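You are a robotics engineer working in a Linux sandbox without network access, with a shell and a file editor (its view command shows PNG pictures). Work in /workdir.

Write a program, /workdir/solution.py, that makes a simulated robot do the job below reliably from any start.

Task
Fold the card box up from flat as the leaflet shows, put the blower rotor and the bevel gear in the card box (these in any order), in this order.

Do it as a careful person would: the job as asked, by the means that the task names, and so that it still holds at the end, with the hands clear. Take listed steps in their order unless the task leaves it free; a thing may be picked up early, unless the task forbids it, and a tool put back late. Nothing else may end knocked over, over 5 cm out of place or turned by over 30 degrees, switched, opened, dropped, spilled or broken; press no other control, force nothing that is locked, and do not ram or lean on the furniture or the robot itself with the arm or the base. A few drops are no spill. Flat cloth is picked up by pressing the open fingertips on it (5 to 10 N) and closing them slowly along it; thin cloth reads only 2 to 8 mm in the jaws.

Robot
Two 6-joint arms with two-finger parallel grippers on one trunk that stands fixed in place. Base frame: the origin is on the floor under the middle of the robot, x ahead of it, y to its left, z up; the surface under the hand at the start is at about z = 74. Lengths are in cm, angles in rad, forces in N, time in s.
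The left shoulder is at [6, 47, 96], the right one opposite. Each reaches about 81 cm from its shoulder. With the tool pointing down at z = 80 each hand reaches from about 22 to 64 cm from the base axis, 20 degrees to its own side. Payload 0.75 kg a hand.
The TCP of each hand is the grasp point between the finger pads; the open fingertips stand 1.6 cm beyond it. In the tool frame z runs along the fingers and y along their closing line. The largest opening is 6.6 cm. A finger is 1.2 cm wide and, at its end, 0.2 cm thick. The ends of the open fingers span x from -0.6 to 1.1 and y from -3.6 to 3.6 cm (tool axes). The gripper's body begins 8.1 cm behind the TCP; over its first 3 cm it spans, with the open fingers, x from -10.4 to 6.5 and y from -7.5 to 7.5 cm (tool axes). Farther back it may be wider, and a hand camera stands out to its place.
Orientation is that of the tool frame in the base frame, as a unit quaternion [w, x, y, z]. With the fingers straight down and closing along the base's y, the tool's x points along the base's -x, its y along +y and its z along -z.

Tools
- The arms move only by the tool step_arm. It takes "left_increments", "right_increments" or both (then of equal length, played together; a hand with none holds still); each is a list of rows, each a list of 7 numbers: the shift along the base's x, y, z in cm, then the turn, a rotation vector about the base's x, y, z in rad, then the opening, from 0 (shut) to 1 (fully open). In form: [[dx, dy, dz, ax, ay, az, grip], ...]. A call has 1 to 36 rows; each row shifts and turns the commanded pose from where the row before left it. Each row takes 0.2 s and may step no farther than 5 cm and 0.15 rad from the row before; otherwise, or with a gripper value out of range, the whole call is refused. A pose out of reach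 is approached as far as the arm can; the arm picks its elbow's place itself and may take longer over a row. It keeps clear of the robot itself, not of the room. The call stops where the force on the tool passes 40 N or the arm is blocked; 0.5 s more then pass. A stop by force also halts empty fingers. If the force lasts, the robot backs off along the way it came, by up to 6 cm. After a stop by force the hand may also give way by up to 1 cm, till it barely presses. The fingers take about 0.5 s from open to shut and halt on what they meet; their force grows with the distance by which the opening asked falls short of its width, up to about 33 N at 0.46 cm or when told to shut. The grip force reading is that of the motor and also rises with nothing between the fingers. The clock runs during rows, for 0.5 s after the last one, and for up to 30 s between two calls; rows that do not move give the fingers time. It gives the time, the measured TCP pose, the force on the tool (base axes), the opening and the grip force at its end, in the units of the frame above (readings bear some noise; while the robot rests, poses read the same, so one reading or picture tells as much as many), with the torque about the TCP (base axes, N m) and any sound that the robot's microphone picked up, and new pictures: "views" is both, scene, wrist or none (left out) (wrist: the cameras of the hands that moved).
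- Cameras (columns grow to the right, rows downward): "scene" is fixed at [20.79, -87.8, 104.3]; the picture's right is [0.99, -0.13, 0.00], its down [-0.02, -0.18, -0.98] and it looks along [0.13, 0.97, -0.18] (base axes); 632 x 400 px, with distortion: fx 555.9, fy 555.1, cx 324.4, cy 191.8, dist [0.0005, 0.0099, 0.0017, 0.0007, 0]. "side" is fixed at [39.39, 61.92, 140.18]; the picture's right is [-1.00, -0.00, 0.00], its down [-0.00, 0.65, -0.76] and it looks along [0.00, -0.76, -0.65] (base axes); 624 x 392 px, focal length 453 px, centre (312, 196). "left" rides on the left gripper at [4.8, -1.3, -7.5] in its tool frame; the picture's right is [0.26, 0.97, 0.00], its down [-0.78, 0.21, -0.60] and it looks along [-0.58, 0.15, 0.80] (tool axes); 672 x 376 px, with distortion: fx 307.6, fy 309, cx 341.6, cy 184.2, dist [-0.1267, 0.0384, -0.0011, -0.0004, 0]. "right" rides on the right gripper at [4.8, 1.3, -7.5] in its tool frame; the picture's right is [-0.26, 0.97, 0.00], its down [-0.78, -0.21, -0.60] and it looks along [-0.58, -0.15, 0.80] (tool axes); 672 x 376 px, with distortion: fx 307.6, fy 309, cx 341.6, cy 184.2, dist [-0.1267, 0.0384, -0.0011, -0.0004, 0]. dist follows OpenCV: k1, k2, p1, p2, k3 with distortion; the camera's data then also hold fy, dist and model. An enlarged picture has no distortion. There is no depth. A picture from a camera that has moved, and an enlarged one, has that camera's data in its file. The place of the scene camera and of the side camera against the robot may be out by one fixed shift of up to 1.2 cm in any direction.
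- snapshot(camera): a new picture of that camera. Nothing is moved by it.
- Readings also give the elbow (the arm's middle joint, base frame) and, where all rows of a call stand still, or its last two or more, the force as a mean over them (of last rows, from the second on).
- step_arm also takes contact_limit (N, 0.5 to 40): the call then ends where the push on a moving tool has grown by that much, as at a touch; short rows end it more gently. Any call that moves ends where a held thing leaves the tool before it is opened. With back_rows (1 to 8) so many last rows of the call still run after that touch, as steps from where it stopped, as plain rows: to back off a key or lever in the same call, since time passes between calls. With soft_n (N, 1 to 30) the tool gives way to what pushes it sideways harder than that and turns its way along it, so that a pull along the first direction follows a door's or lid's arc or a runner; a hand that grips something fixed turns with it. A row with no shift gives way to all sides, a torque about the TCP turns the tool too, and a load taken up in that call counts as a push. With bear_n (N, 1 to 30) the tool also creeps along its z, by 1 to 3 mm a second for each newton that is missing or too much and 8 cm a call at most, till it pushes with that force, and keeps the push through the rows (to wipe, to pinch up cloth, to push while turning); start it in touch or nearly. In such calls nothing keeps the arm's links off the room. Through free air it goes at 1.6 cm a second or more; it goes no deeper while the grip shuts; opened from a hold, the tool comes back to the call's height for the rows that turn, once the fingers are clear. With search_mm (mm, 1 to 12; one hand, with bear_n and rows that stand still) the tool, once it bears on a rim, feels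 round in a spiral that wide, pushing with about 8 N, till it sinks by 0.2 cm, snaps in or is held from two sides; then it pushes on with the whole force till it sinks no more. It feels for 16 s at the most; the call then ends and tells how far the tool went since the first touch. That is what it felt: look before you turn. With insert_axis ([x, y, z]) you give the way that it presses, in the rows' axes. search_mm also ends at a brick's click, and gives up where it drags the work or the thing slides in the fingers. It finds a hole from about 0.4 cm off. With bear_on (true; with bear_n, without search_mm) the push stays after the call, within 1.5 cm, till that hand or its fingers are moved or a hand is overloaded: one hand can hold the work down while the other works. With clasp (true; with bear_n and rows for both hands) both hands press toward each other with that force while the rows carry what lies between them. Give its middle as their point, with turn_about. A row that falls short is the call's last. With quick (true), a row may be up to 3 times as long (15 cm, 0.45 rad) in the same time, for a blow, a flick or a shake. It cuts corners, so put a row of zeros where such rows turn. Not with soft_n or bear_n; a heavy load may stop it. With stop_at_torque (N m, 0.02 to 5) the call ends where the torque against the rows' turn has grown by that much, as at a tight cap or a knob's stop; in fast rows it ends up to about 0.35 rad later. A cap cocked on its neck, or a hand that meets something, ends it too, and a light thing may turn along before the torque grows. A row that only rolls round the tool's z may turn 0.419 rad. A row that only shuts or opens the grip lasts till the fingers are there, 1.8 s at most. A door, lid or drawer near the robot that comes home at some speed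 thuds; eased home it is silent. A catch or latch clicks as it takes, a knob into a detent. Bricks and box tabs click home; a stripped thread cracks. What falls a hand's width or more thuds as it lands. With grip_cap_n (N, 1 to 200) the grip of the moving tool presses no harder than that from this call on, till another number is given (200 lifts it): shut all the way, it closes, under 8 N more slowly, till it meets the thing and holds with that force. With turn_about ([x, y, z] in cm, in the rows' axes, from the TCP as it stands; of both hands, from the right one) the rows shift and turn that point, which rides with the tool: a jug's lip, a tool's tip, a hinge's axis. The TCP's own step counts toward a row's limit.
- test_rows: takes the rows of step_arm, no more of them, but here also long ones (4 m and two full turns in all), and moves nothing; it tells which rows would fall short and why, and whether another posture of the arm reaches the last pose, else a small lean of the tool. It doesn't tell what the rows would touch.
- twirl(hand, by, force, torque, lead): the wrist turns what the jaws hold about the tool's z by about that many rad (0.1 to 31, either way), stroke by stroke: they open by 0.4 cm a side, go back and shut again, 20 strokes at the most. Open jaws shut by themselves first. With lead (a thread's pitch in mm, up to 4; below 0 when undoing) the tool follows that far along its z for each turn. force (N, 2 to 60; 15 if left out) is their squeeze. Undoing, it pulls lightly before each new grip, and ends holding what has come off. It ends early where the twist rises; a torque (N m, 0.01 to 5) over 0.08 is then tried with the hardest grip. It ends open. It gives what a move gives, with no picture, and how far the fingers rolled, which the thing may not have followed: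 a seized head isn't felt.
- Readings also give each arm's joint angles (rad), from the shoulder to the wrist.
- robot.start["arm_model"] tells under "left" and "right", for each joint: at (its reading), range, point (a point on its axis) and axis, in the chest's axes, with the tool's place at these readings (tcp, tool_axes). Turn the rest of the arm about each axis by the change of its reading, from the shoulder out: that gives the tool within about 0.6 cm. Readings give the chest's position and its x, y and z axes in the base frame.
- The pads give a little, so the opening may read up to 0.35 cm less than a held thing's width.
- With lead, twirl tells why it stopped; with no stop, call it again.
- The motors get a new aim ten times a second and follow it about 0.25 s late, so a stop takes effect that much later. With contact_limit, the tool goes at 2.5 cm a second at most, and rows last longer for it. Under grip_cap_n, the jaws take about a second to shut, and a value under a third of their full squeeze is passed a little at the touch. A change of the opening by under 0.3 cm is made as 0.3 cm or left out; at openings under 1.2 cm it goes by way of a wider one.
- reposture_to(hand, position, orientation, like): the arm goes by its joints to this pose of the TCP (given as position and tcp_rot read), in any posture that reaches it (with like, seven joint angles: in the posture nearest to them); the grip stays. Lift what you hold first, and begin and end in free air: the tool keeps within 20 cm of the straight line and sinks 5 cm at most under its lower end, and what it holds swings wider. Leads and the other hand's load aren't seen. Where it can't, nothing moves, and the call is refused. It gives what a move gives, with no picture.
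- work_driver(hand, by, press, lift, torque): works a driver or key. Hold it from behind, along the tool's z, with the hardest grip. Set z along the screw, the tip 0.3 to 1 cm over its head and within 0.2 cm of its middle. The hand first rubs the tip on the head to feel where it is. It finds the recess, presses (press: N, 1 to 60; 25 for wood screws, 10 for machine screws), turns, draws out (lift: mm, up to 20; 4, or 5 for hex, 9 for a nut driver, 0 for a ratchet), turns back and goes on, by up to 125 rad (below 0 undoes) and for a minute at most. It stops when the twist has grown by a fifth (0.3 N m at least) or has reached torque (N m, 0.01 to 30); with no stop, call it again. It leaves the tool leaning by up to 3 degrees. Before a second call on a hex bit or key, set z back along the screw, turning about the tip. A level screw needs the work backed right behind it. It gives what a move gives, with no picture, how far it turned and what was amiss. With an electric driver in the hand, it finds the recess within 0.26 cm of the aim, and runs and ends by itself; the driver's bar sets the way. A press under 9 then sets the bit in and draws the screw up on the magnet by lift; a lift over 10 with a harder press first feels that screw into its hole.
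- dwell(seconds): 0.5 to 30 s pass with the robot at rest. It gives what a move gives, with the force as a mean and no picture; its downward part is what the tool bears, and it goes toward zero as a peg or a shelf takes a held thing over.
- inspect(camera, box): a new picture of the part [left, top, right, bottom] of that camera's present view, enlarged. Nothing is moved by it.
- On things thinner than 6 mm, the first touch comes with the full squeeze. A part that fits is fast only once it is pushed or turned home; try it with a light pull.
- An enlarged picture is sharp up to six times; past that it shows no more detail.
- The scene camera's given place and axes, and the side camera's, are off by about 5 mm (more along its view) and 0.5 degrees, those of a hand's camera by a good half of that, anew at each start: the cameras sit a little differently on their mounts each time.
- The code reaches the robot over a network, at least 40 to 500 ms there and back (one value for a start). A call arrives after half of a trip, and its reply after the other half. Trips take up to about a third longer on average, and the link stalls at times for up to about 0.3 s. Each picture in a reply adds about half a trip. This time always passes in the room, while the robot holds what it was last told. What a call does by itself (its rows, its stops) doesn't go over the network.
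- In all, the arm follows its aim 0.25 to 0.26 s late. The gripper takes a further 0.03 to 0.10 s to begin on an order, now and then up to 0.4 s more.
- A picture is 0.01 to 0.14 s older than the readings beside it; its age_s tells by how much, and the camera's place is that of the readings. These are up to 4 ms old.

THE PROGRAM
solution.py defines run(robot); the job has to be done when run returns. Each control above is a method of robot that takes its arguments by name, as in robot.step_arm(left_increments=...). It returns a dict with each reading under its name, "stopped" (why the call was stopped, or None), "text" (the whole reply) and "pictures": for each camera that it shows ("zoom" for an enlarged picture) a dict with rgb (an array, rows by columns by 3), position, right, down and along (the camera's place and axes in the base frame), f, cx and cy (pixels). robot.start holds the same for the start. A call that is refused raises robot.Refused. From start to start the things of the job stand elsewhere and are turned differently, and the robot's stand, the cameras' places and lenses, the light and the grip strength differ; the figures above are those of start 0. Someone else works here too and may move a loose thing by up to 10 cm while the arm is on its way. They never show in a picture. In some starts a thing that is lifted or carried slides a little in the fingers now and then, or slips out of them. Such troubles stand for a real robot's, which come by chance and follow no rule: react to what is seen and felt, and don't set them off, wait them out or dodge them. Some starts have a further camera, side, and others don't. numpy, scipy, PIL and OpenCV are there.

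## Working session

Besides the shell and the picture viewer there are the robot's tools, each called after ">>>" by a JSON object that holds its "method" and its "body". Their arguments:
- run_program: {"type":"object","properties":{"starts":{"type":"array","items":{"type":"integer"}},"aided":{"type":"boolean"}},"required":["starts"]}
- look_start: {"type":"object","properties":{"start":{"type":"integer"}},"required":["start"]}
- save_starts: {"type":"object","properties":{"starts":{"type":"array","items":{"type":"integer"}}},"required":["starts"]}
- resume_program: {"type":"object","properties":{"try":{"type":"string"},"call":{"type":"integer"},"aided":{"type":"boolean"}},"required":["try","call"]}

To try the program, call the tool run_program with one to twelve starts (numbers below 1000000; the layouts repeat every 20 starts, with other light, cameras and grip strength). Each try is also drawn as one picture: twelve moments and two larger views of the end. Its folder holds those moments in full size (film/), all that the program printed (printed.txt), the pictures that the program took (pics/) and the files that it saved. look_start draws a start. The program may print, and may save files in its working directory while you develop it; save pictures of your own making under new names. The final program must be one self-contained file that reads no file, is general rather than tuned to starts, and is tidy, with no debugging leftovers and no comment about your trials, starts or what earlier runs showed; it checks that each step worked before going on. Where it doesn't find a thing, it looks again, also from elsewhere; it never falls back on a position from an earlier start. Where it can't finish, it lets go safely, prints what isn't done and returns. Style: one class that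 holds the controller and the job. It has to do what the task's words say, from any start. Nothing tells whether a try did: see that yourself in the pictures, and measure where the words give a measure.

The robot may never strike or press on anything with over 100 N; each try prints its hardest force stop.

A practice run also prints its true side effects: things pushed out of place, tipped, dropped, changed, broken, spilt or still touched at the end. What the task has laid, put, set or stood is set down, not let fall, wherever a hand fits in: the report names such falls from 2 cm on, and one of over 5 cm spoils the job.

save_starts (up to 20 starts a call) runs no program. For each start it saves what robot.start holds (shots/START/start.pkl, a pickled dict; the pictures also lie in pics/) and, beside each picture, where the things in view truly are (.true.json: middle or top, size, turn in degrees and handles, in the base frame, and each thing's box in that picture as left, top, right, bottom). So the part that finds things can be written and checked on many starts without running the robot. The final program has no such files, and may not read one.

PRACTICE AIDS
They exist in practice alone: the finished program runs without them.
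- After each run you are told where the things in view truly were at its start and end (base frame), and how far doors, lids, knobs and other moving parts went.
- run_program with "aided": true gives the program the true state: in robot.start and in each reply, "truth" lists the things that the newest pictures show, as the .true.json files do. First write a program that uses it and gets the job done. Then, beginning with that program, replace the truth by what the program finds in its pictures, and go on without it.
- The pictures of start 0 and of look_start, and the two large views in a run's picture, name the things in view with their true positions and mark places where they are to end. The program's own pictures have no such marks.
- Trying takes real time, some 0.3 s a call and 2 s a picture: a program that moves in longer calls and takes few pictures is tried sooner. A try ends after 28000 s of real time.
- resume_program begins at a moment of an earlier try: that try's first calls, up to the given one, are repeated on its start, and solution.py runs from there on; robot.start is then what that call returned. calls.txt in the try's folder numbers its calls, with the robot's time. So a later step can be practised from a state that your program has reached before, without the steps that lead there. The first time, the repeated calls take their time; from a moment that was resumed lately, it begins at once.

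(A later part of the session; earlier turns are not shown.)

```bash
cd /workdir && sed -n '/^STEP 18/,/^STEP 21/p' runs/087_start27/log.txt | cut -c1-190; sed -n '/^STEP 2 /,/^STEP 3 /p' runs/087_start33/log.txt | cut -c1-190;  grep -B3 "does not look" runs/087_start33/log.txt | cut -c1-190; grep -E "^STEP|look" runs/087_start26/log.txt | sed -n 12,42p | cut -c1-130;  grep -E "^STEP|look" runs/087_start31/log.txt | grep -A4 "fold_ear 1 -1" | cut -c1-150
```

```text
STEP 18 roll_flap 1 call 293 t482 | F85 B88 rf90 lf90 rb90 lb86 Ro90 Rt87 Ri93 Lo50 Lt24 Li1 box[32.4  6.7 -1. ] t0
 carried t483 r [ 7.1 -3.9  3.3] F [4. 6. 2.] op 0.2/26 | F85 B88 rf90 lf90 rb90 lb86 Ro90 Rt87 Ri93 Lo50 Lt24 Li1 box[32.4  6.7 -1. ] t0
 look48 l 12+109/86 box [-0.3  0.8  0.1] dz -0.15 w [-0.5  0.5  2.6] F85 B85 rf90 lf88 rb90 lb83 Ro90 Rt85 Ri95 Lo50 Lt24 Li3
 axes left (0, 0, 3)
 look49 l 17+120/64 box [ 0.   0.7 -0.2] dz 0.06 w [-1.9  0.2  2.7] F85 B85 rf90 lf88 rb90 lb83 Ro90 Rt85 Ri95 Lo50 Lt24 Li3
   m[0.1 0.1 -0.5] [-5 7 3] [0.2 12.0 7.4] H[-0.1 -0.2 -0.0] [2 3 3] [6.8 -3.1 3.3] F85 B88 rf90 lf90 rb90 lb90 Ro90 Rt87 Ri93 Lo90 Lt62 Li10 box[32.3  6.5 -1. ] t0
   m[0.1 0.5 -0.2] [0 -2 5] [0.1 10.9 3.8] H[-0.1 -0.2 -0.0] [2 4 1] [6.7 -3.1 3.3] F86 B88 rf90 lf90 rb90 lb90 Ro90 Rt87 Ri93 Lo90 Lt99 Li42 box[32.4  6.5 -1. ] t0
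   m[0.1 -0.0 0.2] [1 -6 7] [0.1 10.7 2.7] H[-0.3 -0.1 -0.0] [2 5 0] [6.8 -3.2 3.3] F86 B88 rf90 lf90 rb90 lb90 Ro90 Rt87 Ri93 Lo89 Lt97 Li65 box[32.2  6.8 -2. ] t0
 shut t500 l [ 0.2 10.   1.6] F [ 0. -1. 10.] op 2.2/26 | F86 B88 rf90 lf90 rb90 lb90 Ro90 Rt87 Ri93 Lo89 Lt91 Li73 box[32.1  7.  -3. ] t0
 shut t505 l [-2.6 10.2  1.7] F [ 4. -2. -0.] op 0.9/26 | F86 B88 rf90 lf90 rb90 lb90 Ro90 Rt87 Ri93 Lo90 Lt72 Li108 box[31.9  6.6  0. ] t0
  # ['heard: click, click']
 down t507 l [-2.7 10.2  1.4] F [ 3. -2. 15.] op 0.9/10 | F86 B88 rf90 lf90 rb90 lb90 Ro90 Rt87 Ri93 Lo90 Lt81 Li99 box[31.9  6.6  0. ] t0
 look50 l 21+110/52 box [-0.1  0.5  0. ] dz 0.11 w [-1.9  0.   2.6] F85 B85 rf90 lf88 rb90 lb83 Ro90 Rt85 Ri95 Lo91 Lt85 Li95
 axes left (90, 0, 4)
 top t520 l [-0.  10.2  6.6] F [ 3. -3. 20.] op 0.0/20 | F86 B88 rf90 lf90 rb90 lb90 Ro90 Rt87 Ri93 Lo90 Lt86 Li93 box[31.9  6.6  0. ] t0
STEP 19 pick_part blower rotor call 317 t522 | F86 B88 rf90 lf90 rb90 lb90 Ro90 Rt87 Ri93 Lo90 Lt87 Li93 box[31.9  6.6  0. ] t0
 axes right (-90, 0, -15)
 axes right (-90, 0, -15, 90)
 part blower rotor 0.92 [ 27.53 -32.72  74.  ] [27.1, -32.9, 75.7]
 part blower rotor 0.95 [ 27.31 -32.67  74.  ] [27.1, -32.9, 75.7]
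 touch [-0.06 -0.09  0.32] t536 r [ -4.5 -39.9   0.3] F [1. 0. 8.] op 6.1/0 | F86 B88 rf90 lf90 rb90 lb90 Ro90 Rt87 Ri93 Lo90 Lt87 Li93 box[31.9  6.5  0. ] t0
 gripped [0.25 0.3  0.52] t539 r [ -4.2 -39.5   0.5] F [ 1. -0. -0.] op 4.3/18 | F86 B88 rf90 lf90 rb90 lb90 Ro90 Rt87 Ri93 Lo90 Lt87 Li93 box[31.9  6.5  0. ] t0
 pic 53
STEP 20 place_part blower rotor call 331 t540 | F86 B88 rf90 lf90 rb90 lb90 Ro90 Rt87 Ri93 Lo90 Lt87 Li93 box[31.9  6.5  0. ] t0
 look54 r 26+221/24 box [-0.2  0.4 -1.3] dz 0.01 w [-1.5 -1.5  4. ] F85 B85 rf90 lf90 rb90 lb90 Ro90 Rt85 Ri95 Lo90 Lt85 Li95
 set t551 r [0.2 1.9 0.8] F [0. 0. 7.] op 4.3/18 | F86 B88 rf90 lf90 rb90 lb90 Ro90 Rt87 Ri93 Lo90 Lt87 Li93 box[31.9  6.5  0. ] t0
 part blower rotor 0.40 [34.32  8.11 74.  ] [32.0, 8.7, 75.6]
FAILED RuntimeError('the blower rotor is not in the box') ['place_part:1253'] F86 B88 rf90 lf90 rb90 lb90 Ro90 Rt87 Ri93 Lo90 Lt87 Li93 box[31.9  6.4  0. ] t0
 pic 56
STEP 21 survey  call 340 t554 | F86 B88 rf90 lf90 rb90 lb90 Ro90 Rt87 Ri93 Lo90 Lt87 Li93 box[31.9  6.4  0. ] t0
STEP 2 slide_blank  call 6 t6 |  box[35.3 26.6 24. ] t0
 hover left (0, 14) 13
 look5 l 8+57/82 box [-0.8 -0.1 -2. ] dz -0.05 w [-1.8  0.7  0.8] 
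 hover right (-2.5, -14) 28
 look6 r 12+92/94 box [-0.2 -0.2 -0.2] dz -0.20 w [-1.8  0.6 -0.9] 
  # ['stops so far: 1, the hardest at 51 N', 'stopped in row 3 (left hand): the force on the tool passed its limit at 51 N (the readings are from after the stop); the commanded pose is now t
    ~r n2 d[ 4.   3.8 -1.2] max2.2 F[-5. -9.  1.] push[0. 0. 0.] at[ -2.3 -14.3   7.6]
    ~r n3 d[-0.6  0.7 -6.1] max2.7 F[-4. -9.  1.] push[0. 0. 0.] at[ -2.5 -13.6   1.6]
    ~l n3 d[-0.4  0.2 -1.2] max0.9 F[ 1. -1.  4.] push[  0.   0. -10.] at[-0.3 14.8  0.3] r n3 d[-0.9 -1.7 -3.1] max1.1 F[ 5. 10.  7.] push[  0.   0. -10.] at[ -3.  -13.6   0.5]
    ~l n1 d[ 0.   0.  -0.5] max0.5 F[-9.  5. 29.] push[  0.   0. -10.] at[-0.4 14.8  0.2] r n1 d[ 0. -0. -1.] max1.0 F[-4. -6. 14.] push[  0.   0. -10.] at[ -3.  -13.6   0.5]
    ~l n16 d[ 4.4 -2.7  0.1] max1.1 F[-1. -0.  7.] push[  0.   0. -10.] at[-4.5 17.1  0.3] r n16 d[-10.8  -4.3   0.7] max1.1 F[-5. -8.  3.] push[  0.   0. -10.] at[ 6.2 -9.1  0.9]
FAILED RuntimeError('a move was stopped') ['slide_blank:868', 'move:646'] Lt1 box[35.1 26.1 23. ] t0
 pic 7
STEP 3 survey  call 18 t29 | Lt1 box[35.1 26.1 23. ] t0
   m[0.4 -0.7 0.5] [-4 -0 9] [0.6 -2.5 3.9] H[-0.8 -0.5 -0.0] [-3 -9 25] [1.8 -9.7 0.4] F146 B86 rf-26 lf-26 rb-10 lb-10 box[40.  19.6 -1. ] t0
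   m[0.1 0.1 -0.2] [3 -3 -3] [-4.2 -2.1 5.6] H[-0.7 -0.4 -0.0] [-3 -4 26] [1.8 -9.7 0.4] F87 B86 rf-12 lf-12 rb-10 lb-10 box[40.1 19.7 -1. ] t0
 look39 l 105+198/43 126+195/32 283+179/29 box [-1.8  1.6  0.4] dz 0.18 w [-0.1 -0.4  0.8] F103 B87 rf-10 lf-10 rb-10 lb-9
FAILED RuntimeError('the box does not look as it should') ['raise_wall:986', 'look:727', 'adopt:719'] F87 B86 rf-12 lf-12 rb-10 lb-10 box[40.1 19.7 -1. ] t0
 look9 r 21+7/115 box [-1.  -0.9 -1.3] dz 0.79 w [ 2.3  7.1 -4.3] 
 look10 r 40+-5/32 box [-1.  -0.9 -1.3] dz 0.26 w [ 4.3  6.7 -4.2] 
STEP 4 open_wall 1 call 25 t39 |  box[33.2 10.6 -1. ] t0
 look11 r 17+110/59 box [-2.   0.3  1.6] dz 0.36 w [ 0.8  4.8 -4.7] 
 look12 l 7+95/142 box [-0.1 -0.7 -0.7] dz -0.47 w [ 3.9 -0.9 -1.4] 
 look13 l 18+110/145 18+119/146 18+119/145 box [ 0.1 -0.7 -0.9] dz -0.53 w [ 4.  -0.8 -1.6] B6
STEP 5 open_wall 1 call 57 t79 | B6 rf1 box[31.7 10.9  3. ] t0
 look14 l 13+46/130 19+56/113 box [ 0.  -0.8 -0.6] dz -0.60 w [ 3.9 -0.7 -1.6] B3
 look15 l 19+80/130 19+88/124 19+90/126 box [-0.  -0.5 -1.1] dz -0.46 w [ 4.  -0.7 -1.7] B30
STEP 6 raise_wall 1 call 83 t102 | B33 rf1 box[31.1 10.8  5. ] t0
 look16 r 13+155/91 box [-1.2  0.6  1.1] dz 0.45 w [ 2.1  2.7 -4.9] B30
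 look17 l 21+53/69 6+122/94 box [-1.1  0.7  0.1] dz -0.06 w [ 3.9  1.1 -1.7] B2
STEP 7 slide_blank  call 93 t117 | B33 rf1 box[31.1 10.8  5. ] t0
 look18 l 26+78/77 box [0.2 0.1 0.8] dz -0.35 w [ 3.5  2.  -2. ] B2
 look19 r 18+106/69 box [ 0.1  0.1 -0.2] dz 0.27 w [ 2.3  2.5 -4.8] B2
STEP 8 survey  call 104 t133 | B33 rf1 box[33.  11.6  0. ] t0
 look20 l 16+2/134 157+18/9 box [-1.9 -0.8 -0.5] dz -0.45 w [ 3.3  3.3 -2.1] B2
 look21 l 12+19/187 12+40/189 box [-2.5 -0.9 -1.5] dz -0.89 w [ 3.4  3.2 -2. ] B2
 look22 r 18+8/115 box [-2.4 -0.9 -2.3] dz 0.63 w [ 2.3 10.6 -5.5] B2
 look23 r 35+-3/29 box [-2.4 -0.9 -2.3] dz 0.32 w [ 4.2  9.7 -3.3] B2
STEP 9 open_wall 1 call 112 t145 | B33 rf1 box[33.5 11.7  0. ] t0
 look24 r 18+116/59 box [-2.4  0.6  0.6] dz 0.31 w [ 1.5  9.3 -5.8] B2
 look25 l 12+121/104 9+136/113 box [-0.5 -0.7 -2.5] dz -0.26 w [ 2.9  0.4 -2.7] B1
 look26 l 13+115/91 14+135/85 16+152/72 box [-0.  -0.4 -2.4] dz -0.27 w [ 3.7 -0.9 -2.8] B36
STEP 10 raise_wall 1 call 148 t188 | F1 B41 rf1 box[32.2 11.6  4. ] t0
 look27 r 17+152/63 box [-1.5  0.5  0.4] dz 0.40 w [ 1.3  5.  -6.1] B36
 look28 l 27+58/72 9+113/97 box [-1.7  0.9 -1.8] dz 0.07 w [ 3.8  1.6 -2.7] B2
STEP 11 open_wall 1 call 160 t205 | F1 B41 rf1 box[32.2 11.6  4. ] t0
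 look29 r 18+76/65 box [-1.4  0.4  0.4] dz 0.29 w [ 1.5  4.4 -6.2] B2
 look30 l 15+92/62 27+83/49 box [-1.  -0.7 -1. ] dz -0.07 w [ 2.6 -0.4 -2.6] B22
STEP 12 raise_wall 1 call 172 t221 | F1 B41 rf1 box[32.2 11.6  4. ] t0
STEP 13 fold_ear 1 -1 call 219 t375 | F80 B89 rf88 lf87 rb-12 lb86 box[38.4 11.6  2. ] t0
 look34 r 22+82/100 box [ 0.6 -0.3 -0.8] dz -0.00 w [ 3.1 -0.8  1.8] F77 B90 rf88 lf86 rb4 lb85
 look35 r 10+112/114 11+111/111 12+120/107 box [0.6 0.3 0.2] dz -0.59 w [ 5.4 -1.4  1.8] F77 B89 rf88 lf86 rb41 lb85
STEP 14 fold_ear 1 -1 call 233 t408 | F80 B89 rf88 lf87 rb38 lb85 Lo2 box[30.8 12.   0. ] t2
 look36 r 13+90/112 box [0.8 0.4 0.1] dz -0.50 w [ 5.6 -1.5  1.8] F76 B90 rf88 lf86 rb40 lb85
 look37 r 14+82/100 14+92/98 16+93/99 box [ 0.9 -0.  -0.7] dz -0.10 w [ 3.9 -1.3  1.8] F76 B90 rf88 lf86 rb85 lb85
STEP 15 square_walls -1 call 246 t439 | F80 B88 rf88 lf87 rb98 lb85 Lo1 box[30.7 12.2  1. ] t0
 look38 r 16+85/75 box [ 0.8 -0.3 -0.8] dz -0.05 w [ 3.5 -1.4  1.8] F77 B90 rf88 lf86 rb85 lb85
```

```bash
cd /workdir; wc -l p1.py p2.py p3.py; sed -n 1,330p p3.py
```

```text
  152 p1.py
  263 p2.py
  909 p3.py
 1324 total
# ---- The robot and the job ----

DOWN = np.diag([-1.0, 1.0, -1.0])
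NO_PUSH = np.zeros(3)
JOINTS = [0, 1, 3, 4, 5, 6]
PLAY = np.array([4.5, 11.0, 8.5, 2.5, 2.5, 5.5]) * 1e-3  # rad by which friction holds each joint behind its aim
SAG = np.array([0, 0.62, 0, 0.5, 0.4, 0]) * 1e-3  # rad for each cm of level lever
GIVE = 1 / np.array([6500, 28000, 16000, 2500, 2500, 1300])  # rad for each N cm
MOST_LEAD = np.array([1.1, 1.1, 1.1, 0.022, 0.022, 0.022])
WALL_LENGTH, WALL_MOMENT = 6.25, 30.0
WALLS, EARS = (1, -1), ((-1, 1), (1, 1), (-1, -1), (1, -1))
PLACES = dict(zip(PARTS, ((0, 1.5), (0, -4.0))))
FLAT, CREASED, HALF_ROLLED, ROLLED = (0, 0, 0), (50, 24, 3), (51, 50, 55), (90, 85, 95)  # an end flap's three creases
WORST_MATCH = 0.1
UPRIGHT = 74  # the least angle at which a long wall may be left
FIRST_DOUBT, LATER_DOUBT = (0, 0, 0.5, 4, 4, 4), (0, 0, 0.25, 1.3, 1.3, 0.5)  # of a hand's place and turn
NEAR, FAR = 32.5, 39.0  # the box's x for work at its back and at its front
FIRM = 25  # what a holding hand should read: its push and its joints' friction
STATIONS = ((28, 26, -8), (28, 4, -28)), ((36, 16, -18), (25, 10, -22)), ((30, 32, -6), (30, 8, -34))
NEAREST = 27.5  # the least x for a pressing hand, for the trunk's sake


def other(hand):
    return HANDS[hand == "left"]


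def own_side(hand):
    return 1 if hand == "left" else -1


def hand_at(end):
    return HANDS[end < 0]


def flap(end, *values):
    return {outer(end) + k: value for k, value in enumerate(values)}


def flap_view(end, *guesses):
    """The arguments of view_end() for an end flap that is in one of these states."""
    return end, 0, {**flap(end, 5, 6, 6), ear(1, end): 4, ear(-1, end): 4}, [flap(end, *guess) for guess in guesses]


class BoxJob:
    """A step that does not work raises RuntimeError; the hands are then cleared and the scene is looked at afresh."""

    def __init__(self, robot):
        self.robot = robot
        self.reading = robot.start
        self.aim, self.grip, self.push, self.sense, self.ahead = {}, {}, {}, {}, {}
        self.offset, self.twist, self.doubt, self.camera, self.white = {}, {}, {}, {}, {}
        self.home = {hand: self.joints(hand) for hand in HANDS}
        for hand in HANDS:
            self.aim[hand] = self.read(hand)
            self.grip[hand], self.push[hand], self.sense[hand] = 1.0, NO_PUSH, np.zeros(6)
            self.ahead[hand] = self.lead(hand, self.joints(hand))
            self.offset[hand], self.twist[hand], self.doubt[hand] = np.zeros(3), np.eye(3), FIRST_DOUBT
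            view = make_view(robot.start["pictures"][hand])
            axes = self.read(hand)[1].T @ view.axes
            self.camera[hand] = find_mount(view, np.array([4.8, -1.3 * own_side(hand), -7.5]), axes, self.opening(hand)), axes
        self.box, self.angles, self.parts = np.zeros(3), np.zeros(13), {}
        self.pinching, self.misses, self.clicks, self.tries = None, 0, collections.Counter(), collections.Counter()
        self.fold, self.refusals, self.carried, self.lean, self.foot = None, 0, None, 0, 0.0
        self.seen, self.squared, self.tucked, self.locked, self.packed = False, False, set(), set(), set()

    # ---- Where things are ----

    def read(self, hand):
        return np.array(self.reading[hand + "_position"], float), from_quaternion(self.reading[hand + "_tcp_rot"])

    def corrected(self, hand, pose):
        return pose[0] + pose[1] @ TIP + self.offset[hand], self.twist[hand] @ pose[1]

    def pose(self, hand):
        """The point between the fingertips and the tool's axes, as they truly are."""
        return self.corrected(hand, self.read(hand))

    def target(self, hand):
        """The same for the pose that the hand was last sent to."""
        return self.corrected(hand, self.aim[hand])

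    def opening(self, hand):
        return float(self.reading[hand + "_opening"])

    def force(self, hand):
        return np.array(self.reading[hand + "_ft_force"], float)

    def frame(self):
        return turn(EZ, self.box[2])

    def world(self, point):
        return self.frame() @ np.asarray(point, float) + [self.box[0], self.box[1], TABLE]

    def local(self, point):
        return self.frame().T @ (point - [self.box[0], self.box[1], TABLE])

    def changed(self, changes):
        angles = self.angles.copy()
        angles[list(changes)] = list(changes.values())
        return angles

    def on_panel(self, index, point, changes):
        """Where a point of the flat blank is, in the box's frame, with these creases' angles changed."""
        rotations, shifts = place_panels((0, 0, 0), self.changed(changes))
        return rotations[index] @ point + shifts[index] - TABLE * EZ

    def on_flap(self, end, rise, roll, distance):
        """A point on the underside of an end flap's last panel, with the flap raised and its top rolled by these angles."""
        return self.on_panel(outer(end) + 2, [0, distance * end, 0], flap(end, rise, roll / 2, roll / 2))

    def tool(self, yaw=0.0, lean_x=0.0, lean_y=0.0, swing=0.0):
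        """Tool axes: fingers down, turned by yaw, the wrist tipped toward the box's +x and +y, all of it turned by swing."""
        return self.frame() @ turn(EZ, swing) @ turn(EY, lean_x) @ turn(EX, -lean_y) @ turn(EZ, yaw) @ DOWN

    def by_finger(self, point, axes, side, opening=OPEN):
        """Where the hand must be for the lowest corner of its finger on this side to be at a point of the box's frame."""
        across = axes[:, 1] * np.sign(axes[:, 1] @ self.frame() @ side)
        return self.world(point) + 0.5 * abs(axes[2, 0]) * EZ - across * opening / 2

    def station(self, x=NEAR, raised=False):
        """A pose for the box at this x, just so far left that the left arm reaches it and its right end stays off the parts' tray."""
        raised = raised or (self.angles[outer(-1)] > 35 and not self.fold)
        reach, least = (12.3, 7) if -1 in self.locked else (13.5, 10) if raised else (25, 11.5)
        a, b = self.parts.values()
        along = unit(a - b)
        tray = np.vstack([np.linspace(a + 5 * along, b - 5 * along, 19) + s * np.cross(along, EZ) for s in (-4.5, 0, 4.5)])
        return np.array([x, max([least] + [y + reach for y in tray[abs(tray[:, 0] - x) < 8.3, 1]]), 0.0])

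    # ---- The arms ----

    def joints(self, hand):
        return np.array(self.reading[hand + "_joint angles"], float)[JOINTS]

    def chain(self, hand, joints):
        """The TCP, the tool's axes and the Jacobian at these joint angles."""
        model = self.robot.start["arm_model"][hand]
        rotation, shift = np.array(self.reading["chest axes"]).T, np.array(self.reading["chest position"], float)
        points, axes = [], []
        for k, angle in zip(JOINTS, joints):
            point, axis = np.array(model["point"][k]), unit(model["axis"][k])
            points.append(rotation @ point + shift)
            axes.append(rotation @ axis)
            r = from_rotvec(axis * (angle - model["at"][k]))
            shift, rotation = shift + rotation @ (point - r @ point), rotation @ r
        position = rotation @ model["tcp"] + shift
        return position, rotation @ np.transpose(model["tool_axes"]), np.c_[np.cross(axes, position - points), axes].T

    def solve(self, hand, joints, position, axes, rounds=2):
        for _ in range(rounds):
            now, now_axes, jacobian = self.chain(hand, joints)
            weighted = jacobian * [[1], [1], [1], [20], [20], [20]]
            miss = np.r_[position - now, 20 * rotvec(axes @ now_axes.T)]
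            joints = joints + np.clip(np.linalg.solve(weighted.T @ weighted + 0.5 * np.eye(6), weighted.T @ miss), -0.4, 0.4)
        return joints

    def reaches(self, hand, point, axes, margin=0.04):
        """Whether the arm can take this pose with its joints inside their ranges and the elbow still bent."""
        axes = self.twist[hand].T @ axes
        position = point - self.offset[hand] - axes @ TIP
        joints = self.home[hand]
        start, start_axes, _ = self.chain(hand, joints)
        swing = rotvec(axes @ start_axes.T)
        for t in np.linspace(1 / 8, 1, 8):
            joints = self.solve(hand, joints, start + (position - start) * t, from_rotvec(swing * t) @ start_axes, 3)
        low, high = np.array(self.robot.start["arm_model"][hand]["range"])[JOINTS].T
        return (np.linalg.norm(self.chain(hand, joints)[0] - position) < 0.1
                and (joints > low + margin).all() and (joints < high - margin).all())

    def first_reachable(self, hand, points, choices):
        """The first of these sets of arguments of tool() with which the hand reaches all these points of the box's frame."""
        for choice in choices:
            if all(self.reaches(hand, self.world(point), self.tool(*choice)) for point in points):
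                log(' axes', hand, choice)  #D
                return choice
        log(' unreachable', hand, points, choices[0], self.box)  #D
        raise RuntimeError("the work lies out of reach")

    def lead(self, hand, joints):
        """How far the command must lie from a pose, given the joints' friction and sag and the wanted push."""
        position, axes, jacobian = self.chain(hand, joints)
        load = jacobian.T @ np.r_[self.push[hand], np.cross(axes @ TIP, self.push[hand])]
        ahead, ahead_axes, _ = self.chain(hand, joints + PLAY * self.sense[hand] + SAG * jacobian[2] + GIVE * load)
        return np.r_[ahead - position, rotvec(ahead_axes @ axes.T)]

    def rows(self, hand, path):
        """Command rows that take a hand along a list of (TCP, tool axes, grip, push)."""
        position, axes = self.aim[hand]
        joints = self.solve(hand, self.joints(hand), position, axes)
        rows = []
        for next_position, next_axes, self.grip[hand], self.push[hand] in path:
            before, joints = joints, self.solve(hand, joints, next_position, next_axes)
            self.sense[hand] = np.clip(self.sense[hand] + (joints - before) / 0.0015, -1, 1)
            lead = self.ahead[hand] + np.clip(self.lead(hand, joints) - self.ahead[hand], -MOST_LEAD, MOST_LEAD)
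            swing = from_rotvec(lead[3:]) @ next_axes @ axes.T @ from_rotvec(-self.ahead[hand][3:])
            shift = next_position - position + lead[:3] - self.ahead[hand][:3]
            rows.append([*map(float, shift), *map(float, rotvec(swing)), self.grip[hand]])
            position, axes, self.ahead[hand] = next_position, next_axes, lead
        self.aim[hand] = position, axes
        return rows

    def take(self, reply):
        self.reading = reply
        self.clicks[1 if self.locked else -1] += sum(line.count("click") for line in reply["text"].splitlines() if line.startswith("heard"))
        self.heard(reply)  #D

    def move(self, speed=3.0, spin=0.11, rebase=True, **ways):
        """Send hands through lists of (fingertip point, tool axes, grip, push); None or nothing keeps what was."""
        options = {k: ways.pop(k) for k in list(ways) if k not in HANDS}
        paths = {hand: [] for hand in ways}
        state = {hand: (*self.target(hand), self.grip[hand], self.push[hand]) for hand in ways}
        for leg in range(max(map(len, ways.values()))):
            goals = {hand: [old if new is None else new for old, new in itertools.zip_longest(state[hand], way[min(leg, len(way) - 1)])]
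                     for hand, way in ways.items()}
            swings = {hand: rotvec(goals[hand][1] @ state[hand][1].T) for hand in ways}
            count = max(math.ceil(max(np.linalg.norm(goals[hand][0] - state[hand][0]) / speed, np.linalg.norm(swings[hand]) / spin,
                                      np.linalg.norm(goals[hand][3] - state[hand][3]) / 6, 1)) for hand in ways)
            for hand, t in itertools.product(ways, np.arange(1, count + 1) / count):
                (point, axes, _, push), goal = state[hand], goals[hand]
                axes = self.twist[hand].T @ from_rotvec(swings[hand] * t) @ axes
                position = point + (goal[0] - point) * t - self.offset[hand] - axes @ TIP
                paths[hand].append((position, axes, float(np.clip(goal[2], 0, 1)), push + (goal[3] - push) * t))
            state = goals
        for first in range(0, max(map(len, paths.values())), 36):
            rows = {hand + "_increments": self.rows(hand, path[first:first + 36]) for hand, path in paths.items()}
            self.take(self.robot.step_arm(**rows, **options))
            self.trail(rows)  #D
            if self.reading["stopped"]:
                for hand in HANDS:
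                    self.push[hand], self.aim[hand] = NO_PUSH, self.read(hand)
                    self.ahead[hand] = self.lead(hand, self.joints(hand))
                raise RuntimeError("a move was stopped")
        miss = max(np.linalg.norm(self.aim[hand][0] - self.read(hand)[0]) for hand in ways)
        if rebase:
            self.aim.update({hand: self.read(hand) for hand in ways})
        if miss > 1.5 and "short by" in self.reading["text"]:
            raise RuntimeError("a pose was out of reach")

    def go(self, hand, point=None, axes=None, grip=None, push=None, **options):
        self.move(**{hand: [(point, axes, grip, push)]}, **options)

    def keep(self, seconds):
        """Hold a fold: the longer a crease is held, the less it springs back."""
        self.take(self.robot.dwell(seconds=seconds))

    def anchor(self, hand, axes=1):
        """Take the place where a pressing hand has stuck as its aim, along these axes. Returns how far off it was."""
        miss = (self.pose(hand)[0] - self.target(hand)[0]) * axes
        self.aim[hand] = self.aim[hand][0] + miss, self.aim[hand][1]
        self.ahead[hand] = self.ahead[hand] - np.r_[miss, 0, 0, 0]
        return np.linalg.norm(miss)

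    def settle(self, hand, point, axes):
        """Go to a pose in free air, and correct what is left."""
        for _ in range(3):
            now, now_axes = self.pose(hand)
            if np.linalg.norm(point - now) < 0.15 and np.linalg.norm(rotvec(axes @ now_axes.T)) < 0.01:
                return
            self.go(hand, point, axes)

    def travel(self, hand, point, axes, grip, height=12):
        """Up, across and down."""
        if self.pinching and self.pinching[0] == hand:
            self.pinching = None
            self.move(**{hand: [(None, None, 0.45, NO_PUSH), (), ()]})
        start, start_axes = self.target(hand)
        high = [np.r_[p[:2], max(p[2], TABLE + height)] for p in (start, point)]
        halfway = [((high[0] + high[1]) / 2, DOWN)] if np.linalg.norm(rotvec(axes @ start_axes.T)) > 2.2 else []
        self.move(**{hand: [(None, None, None, NO_PUSH), (high[0],), *halfway, (high[1], axes, grip), (point,)]})

    def withdraw(self, hand, distance):
        """Lift a hand off the box and take it at least this far from the box's middle, to its own side."""
        side, now = own_side(hand), self.local(self.pose(hand)[0])
        if now[1] * side < distance - 2 or now[2] < 12:
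            self.travel(hand, self.world([0, distance * side, 16]), self.tool(90 * side, 0, 15 * side), 1)

    # ---- Looking ----

    def hand_view(self, hand):
        reply = self.robot.snapshot(camera=hand)
        self.heard(reply)  #D
        view = make_view(reply["pictures"][hand], self.white.get(hand, (1, 1, 1)))
        mount_view(view, *self.pose(hand), *self.camera[hand], self.opening(hand))
        view.hand, view.offset, view.twist = hand, self.offset[hand], self.twist[hand]
        if hand not in self.white:
            self.white[hand] = table_colour(view)
            sort_colours(view, view.rgb / np.float32(self.white[hand]))
        return view

    def match(self, view, guesses, box_sd, loose):
        """Fit the box's pose, the loose creases' angles and the hand's own error to a view.

        Each guess is a pose and some changed angles; the one that suits the picture best is returned, the first in a near tie.
        """
        angle_sd = np.zeros(13)
        angle_sd[list(loose)] = list(loose.values())
        fits = [fit_box(view, pose, self.changed(changes), box_sd, angle_sd, self.doubt[view.hand]) for pose, changes in guesses]
        fits[0].cost -= 0.01
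        self.matched(view, box_sd, angle_sd, guesses, fits)  #D
        return min(fits, key=lambda fit: fit.cost)

    def adopt(self, fit):
        if fit.wrong > WORST_MATCH + 0.05 * np.clip(self.refusals - 1, 0, 3):
            self.refusals += 1
            raise RuntimeError("the box does not look as it should")
        hand = fit.view.hand
        self.box, self.angles, self.offset[hand], self.twist[hand] = fit.box, fit.angles, fit.view.offset, fit.view.twist
        if fit.edges > 80:
            self.doubt[hand] = LATER_DOUBT

    def look(self, hand, box_sd=(0.7, 0.7, 2), loose=None, guesses=({},)):
        self.offset[hand] = self.offset[hand] / 2
        self.adopt(self.match(self.hand_view(hand), [(self.box, guess) for guess in guesses], box_sd, loose or {}))

    def view_end(self, end, side, loose, guesses=({},)):
        """Look at one end of the box from above."""
        hand = hand_at(end)
        if not self.push[other(hand)].any():
            self.withdraw(other(hand), 14)
        for y, lean in itertools.product((8, 11, 14), range(12, 37, 4)):
            spot, axes = self.world([3 * side, y * end, 17]), self.tool(90 * end, 0, lean * end)
            if self.reaches(hand, spot - 1.5 * end * EY, axes):
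                break
        self.travel(hand, spot, axes, 1)
        self.look(hand, (1, 1, 3), loose, guesses)

    def judge(self):
        """Look how the fold that was last worked on has turned out."""
        self.view_end(*self.fold)
        self.fold = None
```

```bash
cd /workdir; sed -n 330,640p p3.py
```

```text
    def clear_hands(self):
        """Let go of the box and draw both hands back. A part in the hand is kept."""
        if self.carried and self.opening("right") < 2.5:
            self.carried = None
        self.pinching = None
        for hand in HANDS:
            point, axes = self.target(hand)
            if point[2] < TABLE + 14:
                grip = None if self.carried and hand == "right" else max(self.grip[hand], 0.45)
                high = point + (TABLE + 16 - point[2]) * unit(EZ - axes[:, 2])
                self.move(**{hand: [(None, None, None, NO_PUSH), (point + 0.3 * EZ, None, grip), (), (high,)]})

    def views_from(self, *stations):
        """Pictures from high over the table, with the hands at each of these (x, left y, right y)."""
        views = {hand: [] for hand in HANDS}
        for x, *ys in stations:
            grips = 1, None if self.carried else 1
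            self.move(**{hand: [(np.array([x, y, TABLE + 26]), turn(EY, 20) @ DOWN, grip)] for hand, y, grip in zip(HANDS, ys, grips)})
            for hand in HANDS:
                views[hand].append(self.hand_view(hand))
        return views["left"], views["right"]

    def survey(self):
        """Find the box, the state of its folds and the parts."""
        self.clear_hands()
        self.misses += 1
        left, right = self.views_from(*STATIONS[(self.misses - 1) % len(STATIONS)])
        loose = {index: 5 for index in range(1, 13) if abs(self.angles[index]) > 10}
        guesses = [(pose, state) for state in self.states() for pose in search_box(left, self.changed(state))]
        fits = [self.match(view, guesses, (5, 5, 20), loose) for view in left]
        if self.angles[wall(1)] < 62 and all(fit.wrong < WORST_MATCH and fit.edges > 80 for fit in fits):
            align_fits(fits)
            self.doubt["right"] = FIRST_DOUBT
            log(' aligned', fits[0].box - self.tbox() if self.T else 0, np.degrees(rotvec(fits[0].view.twist)))  #D
        self.adopt(min(fits, key=lambda fit: fit.wrong - fit.edges / 2000))
        fits += [self.match(view, [(self.box, {})], (0, 0, 0), {}) for view in right]
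        trust = [(fit.wrong < WORST_MATCH) * min(fit.edges / 100, 1) for fit in fits]
        if max(trust[2:]) > 0.4:
            self.adopt(fits[2 + np.argmax(trust[2:])])
        views = [fit.view if share > 0.4 else view for view, fit, share in zip(left + right, fits, trust)]
        for name in PARTS:
            if name not in self.packed and name != self.carried:
                found = [(*find_part(view, name), share) for view, share in zip(views, trust)]
                score, place, _ = max(found, key=lambda sight: (sight[0] > 0.6, sight[0] + sight[2] / 4))
                log(' part', name, score, place, self.T.get(name, {}).get('centre'))  #D
                if score > 0.6:
                    self.parts[name] = place
                elif name not in self.parts or len(self.locked) == 2:
                    raise RuntimeError(f"the {name} is not in sight")
        self.seen, self.misses = True, 0

    def states(self):
        """The ways in which the step that is under way may have left the creases."""
        for side in WALLS:
            if self.angles[wall(side)] < 62:
                return [{}] + [{wall(side): angle} for angle in (50, 85) if self.angles[wall(side)] > 10]
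        return self.fold[-1] if self.fold else [{}]

    # ---- Holding and shifting the card ----

    def pressing_spot(self, hand, spots, least, goal):
        """The first of these spots, and a lean away from the other hand, with which a hand can press now and at the goal."""
        s = own_side(hand)
        for (x, y), more in itertools.product(spots, range(0, 38 - least, 3)):
            axes = turn(EZ, 2 * more * s) @ turn(EX, -(least + more) * s) @ turn(EZ, (90 - 2 * more) * s) @ DOWN
            places = self.world([x, y, 0]), turn(EZ, goal[2]) @ [x, y, 0] + [*goal[:2], TABLE]
            if all(place[0] > NEAREST and self.reaches(hand, place + d, axes) for place in places for d in (EX - 3 * EZ, 7 * EZ)):
                log(' hover', hand, (x, y), least + more)  #D
                return x, y, axes
        log(' unreachable', hand, spots, self.box)  #D
        raise RuntimeError("the card lies out of reach")

    def hover(self, hand, x, y, axes, grip=0.0):
        """Bring a hand to just over a spot on the card."""
        self.travel(hand, self.world([x, y, 0]) - 10 * axes[:, 2], axes, 1, 9)
        self.look(hand)
        self.move(**{hand: [(self.by_finger([x, y, 7], axes, EX, 0), axes, grip)]})
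        self.go(hand, self.by_finger([x, y, 1.3], axes, EX, 0))

    def bear(self, newtons, *hands):
        """From just over the card, put the fingertips down and keep them pressing."""
        self.move(rebase=False, **{hand: [(self.target(hand)[0] - 0.9 * EZ,), (None, None, None, -newtons * EZ)] for hand in hands})
        for _ in range(3):
            if max([self.anchor(hand, EZ) for hand in hands]) < 0.1:
                break
            self.move(rebase=False, **{hand: [()] for hand in hands})

    def brace(self, against=NO_PUSH):
        """The next leg for the holding right hand: it bears against the other hand's push, and keeps pressing firmly."""
        force = self.force("right")
        lack = np.clip(min(FIRM - force[2], 33 - np.linalg.norm(force)), -7, 7)
        return None, None, None, np.r_[-against[:2], np.clip(self.push["right"][2] - 0.7 * lack, -32, -8)]

    def hold(self, spot, grip=0.0):
        """Press the card firmly down at this spot with the right hand."""
        now = self.local(self.pose("right")[0])
        if np.linalg.norm(now[:2] - spot) > 2 or now[2] > 1.5 or self.force("right")[2] < 8 or not self.push["right"].any():
            self.withdraw("left", 12)
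            self.hover("right", *self.pressing_spot("right", [spot, np.add(spot, (0, -0.9))], 28, self.box), grip)
            self.bear(14, "right")
        for _ in range(4):
            if abs(FIRM - self.force("right")[2]) < 2.5:
                break
            self.move(rebase=False, right=[self.brace()])
        self.show('right', 'hold %s' % self.push['right'])  #D

    def slide_blank(self):
        """Slide and turn the blank under both hands' fingertips, till it lies across in front of the robot."""
        goal = self.station()
        for hand in HANDS:
            spots = [(x, y * own_side(hand)) for y in (14, 20, 8) for x in (0, 5, -2.5, -5)]
            spots += [(11, 8 * own_side(hand))] * int(self.angles[wall(1)] < 10)
            self.hover(hand, *self.pressing_spot(hand, spots, 13, goal))
        self.bear(10, *HANDS)
        spots = {hand: self.local(self.pose(hand)[0]) for hand in HANDS}
        start, change, ways = self.box, goal - self.box, {hand: [] for hand in HANDS}
        overshoot = np.r_[0.7 * unit(change[:2]), 0.15 * change[2] + np.clip(change[2], -2, 2)]  # the soft arms lag
        for t in np.linspace(0, 1, 5):
            self.box = start + t * (change + overshoot)
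            for hand in HANDS:
                ways[hand].append(self.world(spots[hand]) * [1, 1, 0] + self.target(hand)[0] * EZ)
        self.seen = False
        self.move(speed=0.9, rebase=False, **{
            hand: [(b, None, None, 3.3 * unit(b - a) - 10 * EZ) for a, b in zip(way, way[1:])] + [(), (None, None, None, -10 * EZ)]
            for hand, way in ways.items()})
        for hand in HANDS:
            self.anchor(hand)

    def pinch_wall(self, hand, side=1):
        """Take a long wall between the fingers, upright."""
        if self.pinching == (hand, side) and self.opening(hand) > 0.08:
            return
        s = own_side(hand)
        spot = np.array([6.85 * side, 3.5 * s, 3.2])
        self.withdraw(other(hand), 22)
        choice = self.first_reachable(hand, [spot, spot + 9 * EZ], [(90 * s, side, lean * s) for lean in range(18, 35, 4)])
        self.travel(hand, self.world(spot + [-2 * side, 0, 9]), self.tool(*choice), 1)
        self.look(hand, (1, 1, 3), {index: 2 for index in map(wall, WALLS) if self.angles[index] > 10})
        axes = self.tool(*choice)
        self.pinching = hand, side
        self.move(**{hand: [(self.world(spot) - 5 * axes[:, 2], axes, 0.6), (self.world(spot),)]})
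        self.move(rebase=False, grip_cap_n=200, **{hand: [(None, None, 0), ()]})
        self.anchor(hand)
        self.show(hand, 'pinched')  #D
        if self.opening(hand) < 0.08:
            raise RuntimeError("the fingers missed the wall")

    def carry(self, hand, goal):
        """Slide and turn the box to this pose by the wall that the hand pinches, and keep it down on the table."""
        if np.linalg.norm((goal - self.box) * [1, 1, 0.3]) > 1.7:
            (point, axes), spot, frame = self.target(hand), self.local(self.pose(hand)[0]), self.frame()
            self.box = np.array(goal, float)
            there = np.r_[self.world(spot)[:2], point[2]], self.frame() @ frame.T @ axes
            self.move(speed=1.5, spin=0.06, rebase=False, **{hand: [(None, None, None, NO_PUSH), there]})
        self.go(hand, push=-7 * EZ, rebase=False)
        self.show(hand, 'carried')  #D

    def straighten(self, x):
        """Take a partly folded box by its back wall and set it straight in front of the robot, at this x."""
        self.pinch_wall("left")
        self.carry("left", self.station(x))
        self.view_end(1, 0, {})

    # ---- The long walls ----

    def wall_tool(self, side, points, yaw, lean_x, lean_y):
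        return self.first_reachable("left", points, [(yaw - less, lean_x * side, lean_y + more) for more in (0, 10) for less in (0, 10, 20)])

    def open_wall(self, side):
        """Catch a flat wall's edge with a finger's lowest corner and turn it up, so that it springs back to a gap over the table."""
        self.hold((0.5 * side, -13.5), grip=1)
        choice = self.wall_tool(side, [[10.2 * side, -9.3, 1], [6 * side, -9.3, 4], [11 * side, -9.3, 7]], 90 + 13 * side, 7, 8)

        def at(radius, height):
            return self.by_finger([(6.65 + radius) * side, -9.3, height], self.tool(*choice), side * EX)

        self.travel("left", at(WALL_LENGTH - 1, 8), self.tool(*choice), 1, 9)
        self.look("left", (1, 1, 3), {wall(side): 2}, [{}, {wall(side): 22}][:self.tries["open_wall", side]])
        if self.angles[wall(side)] > 12:
            return
        self.angles[wall(side)] = 0
        axes, inward = self.tool(*choice), self.frame() @ [-side, -0.3, 0]  # toward the holding hand, so that the card does not turn
        self.go("left", at(WALL_LENGTH + 0.45, 3), axes)
        self.settle("left", at(WALL_LENGTH + 0.45, 0.6), axes)
        self.move(rebase=False, left=[(at(WALL_LENGTH + 0.45, 0), axes), (None, None, None, -7 * EZ)])
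        floor = (self.pose("left")[0] - at(0, 0))[2]
        self.show('left', 'down %.2f' % floor)  #D
        way = [(at(WALL_LENGTH, floor), None, None, n * inward - d * EZ) for n, d in ((4, 8), (8, 8), (9, 6), (9, 3.5), (9, 1))]
        for a in (2, 5, 9, 14, 20, 26, 32, 38, 44, 50, 56):
            radial, tangent = inward * cos(a) - EZ * sin(a), inward * sin(a) + EZ * cos(a)
            way.append((at(WALL_LENGTH * cos(a), floor + WALL_LENGTH * sin(a)), None, None,
                        9 * min(1, 1.35 - a / 80) * radial + 3 * min(a / 10, 1) * tangent))
        for step in way:
            self.move(rebase=False, left=[step], right=[self.brace(0.65 * step[3])])
            self.miss('left')  #D
        self.move(rebase=False, right=[self.brace()],
                  left=[(at(WALL_LENGTH + 1, WALL_LENGTH * sin(56)), None, None, NO_PUSH), (at(WALL_LENGTH + 1.5, 7),)])
        self.aim["left"] = self.read("left")
        self.look("left", (0.7, 0.7, 3), {wall(side): 8}, [{wall(side): a} for a in (2, 14, 26)])
        if self.angles[wall(side)] < 10:
            self.angles[wall(side)] = min(self.angles[wall(side)], 2)

    def raise_wall(self, side):
        """Put one finger under a wall's raised edge and carry the wall well past upright, from where it springs back."""
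        index, peak = wall(side), 149 - 2 * side
        self.hold((-1.2 * side, -9.2))
        choice = self.wall_tool(side, [[10.5 * side, -2.5, 1], [3 * side, -2.5, 6], [-1.5 * side, -2.5, 2]], 90, 12.5 + 1.5 * side, 12)

        def carrying(a, gap=-0.25):
            if a > 75:
                radius, height = (WALL_LENGTH - 1.35) * cos(a) + 0.15 * sin(a), (WALL_LENGTH - 1.35) * sin(a) - 0.15 * cos(a)
            else:
                below = min(1.35, WALL_LENGTH * sin(a) - 0.15)
                radius, height = WALL_LENGTH * cos(a) - below * 0.25 + gap, WALL_LENGTH * sin(a) - below
            return self.by_finger([(6.65 + radius) * side, -2.5, HALF_CARD + height], self.tool(*choice), side * EX)

        def bend(angles, shares):
            inward, held = self.frame() @ [-side, -0.45, 0], self.pose("right")[0]
            pushes = [share * (WALL_MOMENT / (WALL_LENGTH - 1.35 * (a > 75)) * (EZ * cos(a) + inward * sin(a)) + 3 * max(cos(1.3 * a), 0) * inward)
                      for a, share in zip(angles, shares)]
            self.move(speed=1.2, rebase=False, left=[(carrying(a), None, None, push) for a, push in zip(angles, pushes)],
                      right=[self.brace(0.7 * push) for push in pushes])
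            self.box[:2] += (self.pose("right")[0] - held)[:2]
            self.miss('left')  #D

        self.travel("left", carrying(self.angles[index], 0.8) + 7 * EZ, self.tool(*choice), 1, 7)
        self.look("left", loose={index: 3}, guesses=[{}, {index: 1}])
        start = self.angles[index]
        if not 10 < start < UPRIGHT:
            return
        beside = carrying(start, np.interp(start, (30, 70), (0.8, 1.8)))
        self.go("left", beside + 3 * EZ, self.tool(*choice))
        self.settle("left", beside, self.tool(*choice))
        for part in np.array_split(np.linspace(start, peak, 18), 6):
            bend(part, np.minimum((part - start) / 20, 1))
        self.keep(14)
        self.miss('left')  #D
        bend(np.linspace(peak, 89, 7), np.linspace(0.8, 0, 7))
        self.move(left=[(carrying(75, 1), None, None, NO_PUSH), (carrying(75, 1) + 4 * EZ,), (self.world([0, 1, 13]),)])
        ears = [ear(side, end) for end in (-1, 1)]
        self.look("left", (1, 1, 4), {index: 6, **dict.fromkeys(ears, 3)}, [{}, {index: 60}, {index: 85, **dict.fromkeys(ears, -10)}])

    def square_walls(self, end):
        """Set the long walls, which sag outward as their ears are folded, upright again: one hand pinches, the other pushes."""
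        hand, holder = hand_at(end), hand_at(-end)
        self.pinch_wall(holder)
        self.carry(holder, self.station())
        self.view_end(end, -1, {wall(side): 4 for side in WALLS})
        axes = self.tool(*self.first_reachable(hand, [[-3, 7 * end, 3], [-6, 7 * end, 9]], [(90 * end, 0, lean * end) for lean in range(18, 40, 3)]))
        start, stop = (self.by_finger([x, 7 * end, 4], axes, -EX) for x in (-9.2, -6.75))
        self.travel(hand, start, axes, 1, 9)
        self.go(hand, stop, push=1.5 * self.frame() @ EX, speed=1, rebase=False)
        self.keep(1)
        self.miss(hand)  #D
        self.move(**{hand: [((start + stop) / 2, None, None, NO_PUSH), (start + 5 * EZ,)]})
        self.angles, self.squared = self.changed({wall(side): 86 for side in WALLS}), True

    # ---- The ears ----

    def pressable(self, end):
        """Whether the hand at the other end can hold the box by pressing on its floor."""
        return end > 0 and ear(-1, -1) not in self.tucked

    def fold_ear(self, side, end, peak=136):
        """Push an ear round its crease with one fingertip, low down and near its end, so that its wall stays put."""
        hand, index = hand_at(end), ear(side, end)
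        if self.pressable(end):
            self.hold((1.2, -9.2))
        else:
            self.pinch_wall(other(hand))
            self.carry(other(hand), self.station((NEAR if side > 0 else FAR) - 1.2))
        self.view_end(end, side, {wall(1): 4, wall(-1): 4, ear(1, end): 5, ear(-1, end): 5})

        def arc(angle):
            reach = np.interp(angle, (0, 70), (5.0, 4.35))  # the way rises a little, or the ear's end digs into the floor
            return self.on_panel(index, [8.2 * side, (10.5 + reach) * end, 0], {index: angle, wall(side): 83 - 2 * side})

        def at(angle, opening, newtons):
            axes = self.tool(choice[0], side * np.interp(angle, (20, 110), (8, -12)), *choice[2:])
            push = newtons * self.frame() @ unit(arc(angle + 1) - arc(angle))
            return self.by_finger(arc(angle), axes, side * EX, opening), axes, opening / OPEN, push

        def ahead(angle):
            return at(angle, np.interp(angle, (-28, 0, 50, 90, 112), (OPEN, 5, 2.4, 2.4, 0)), 2 * (angle > -10))

        swings = [(lean, (lean - 12) * (side < 0)) for lean in range(12, 41, 4)]
        choice = self.first_reachable(hand, [arc(90), arc(peak) + [0.6, -end, 0]],
                                      [((90 - swing) * end, -12 * side, lean * end, swing * end) for lean, swing in swings])
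        top = self.on_panel(index, [12.9 * side, 15.5 * end, 0], {index: min(self.angles[index], -15)})
        axes = ahead(-28)[1]
        beyond, beside = (self.by_finger([top[0] + 1.5 * side, y * end, 1.7], axes, side * EX) for y in (18.3, 15.5))
        self.fold = end, side, {wall(side): 4, index: 8}, [{index: a} for a in (85, 45, -10)]
        self.tucked, self.squared = self.tucked - {index}, False
        self.travel(hand, beyond + 5 * EZ, axes, 1)
        self.move(speed=2, **{hand: [(beyond,), (beside,)]})
        for part in np.array_split(np.linspace(-16, peak, 16), 4):
            self.move(rebase=False, **{hand: [ahead(a) for a in part]})
            self.miss(hand)  #D
        self.keep(10)
        self.move(**{hand: [at(a, 0, 0) for a in np.linspace(peak - 15, 65, 5)]})
        self.tucked.add(index)
        self.judge()

    # ---- The end walls ----

    def crease_flap(self, end):
        """Lift the box a little by its wall, put a finger under an end flap, raise the flap and bend its top over."""
        hand, holder, choice = hand_at(end), hand_at(-end), (0, 0, 35 * end)
        self.pinch_wall(holder)
        self.carry(holder, self.station())
```

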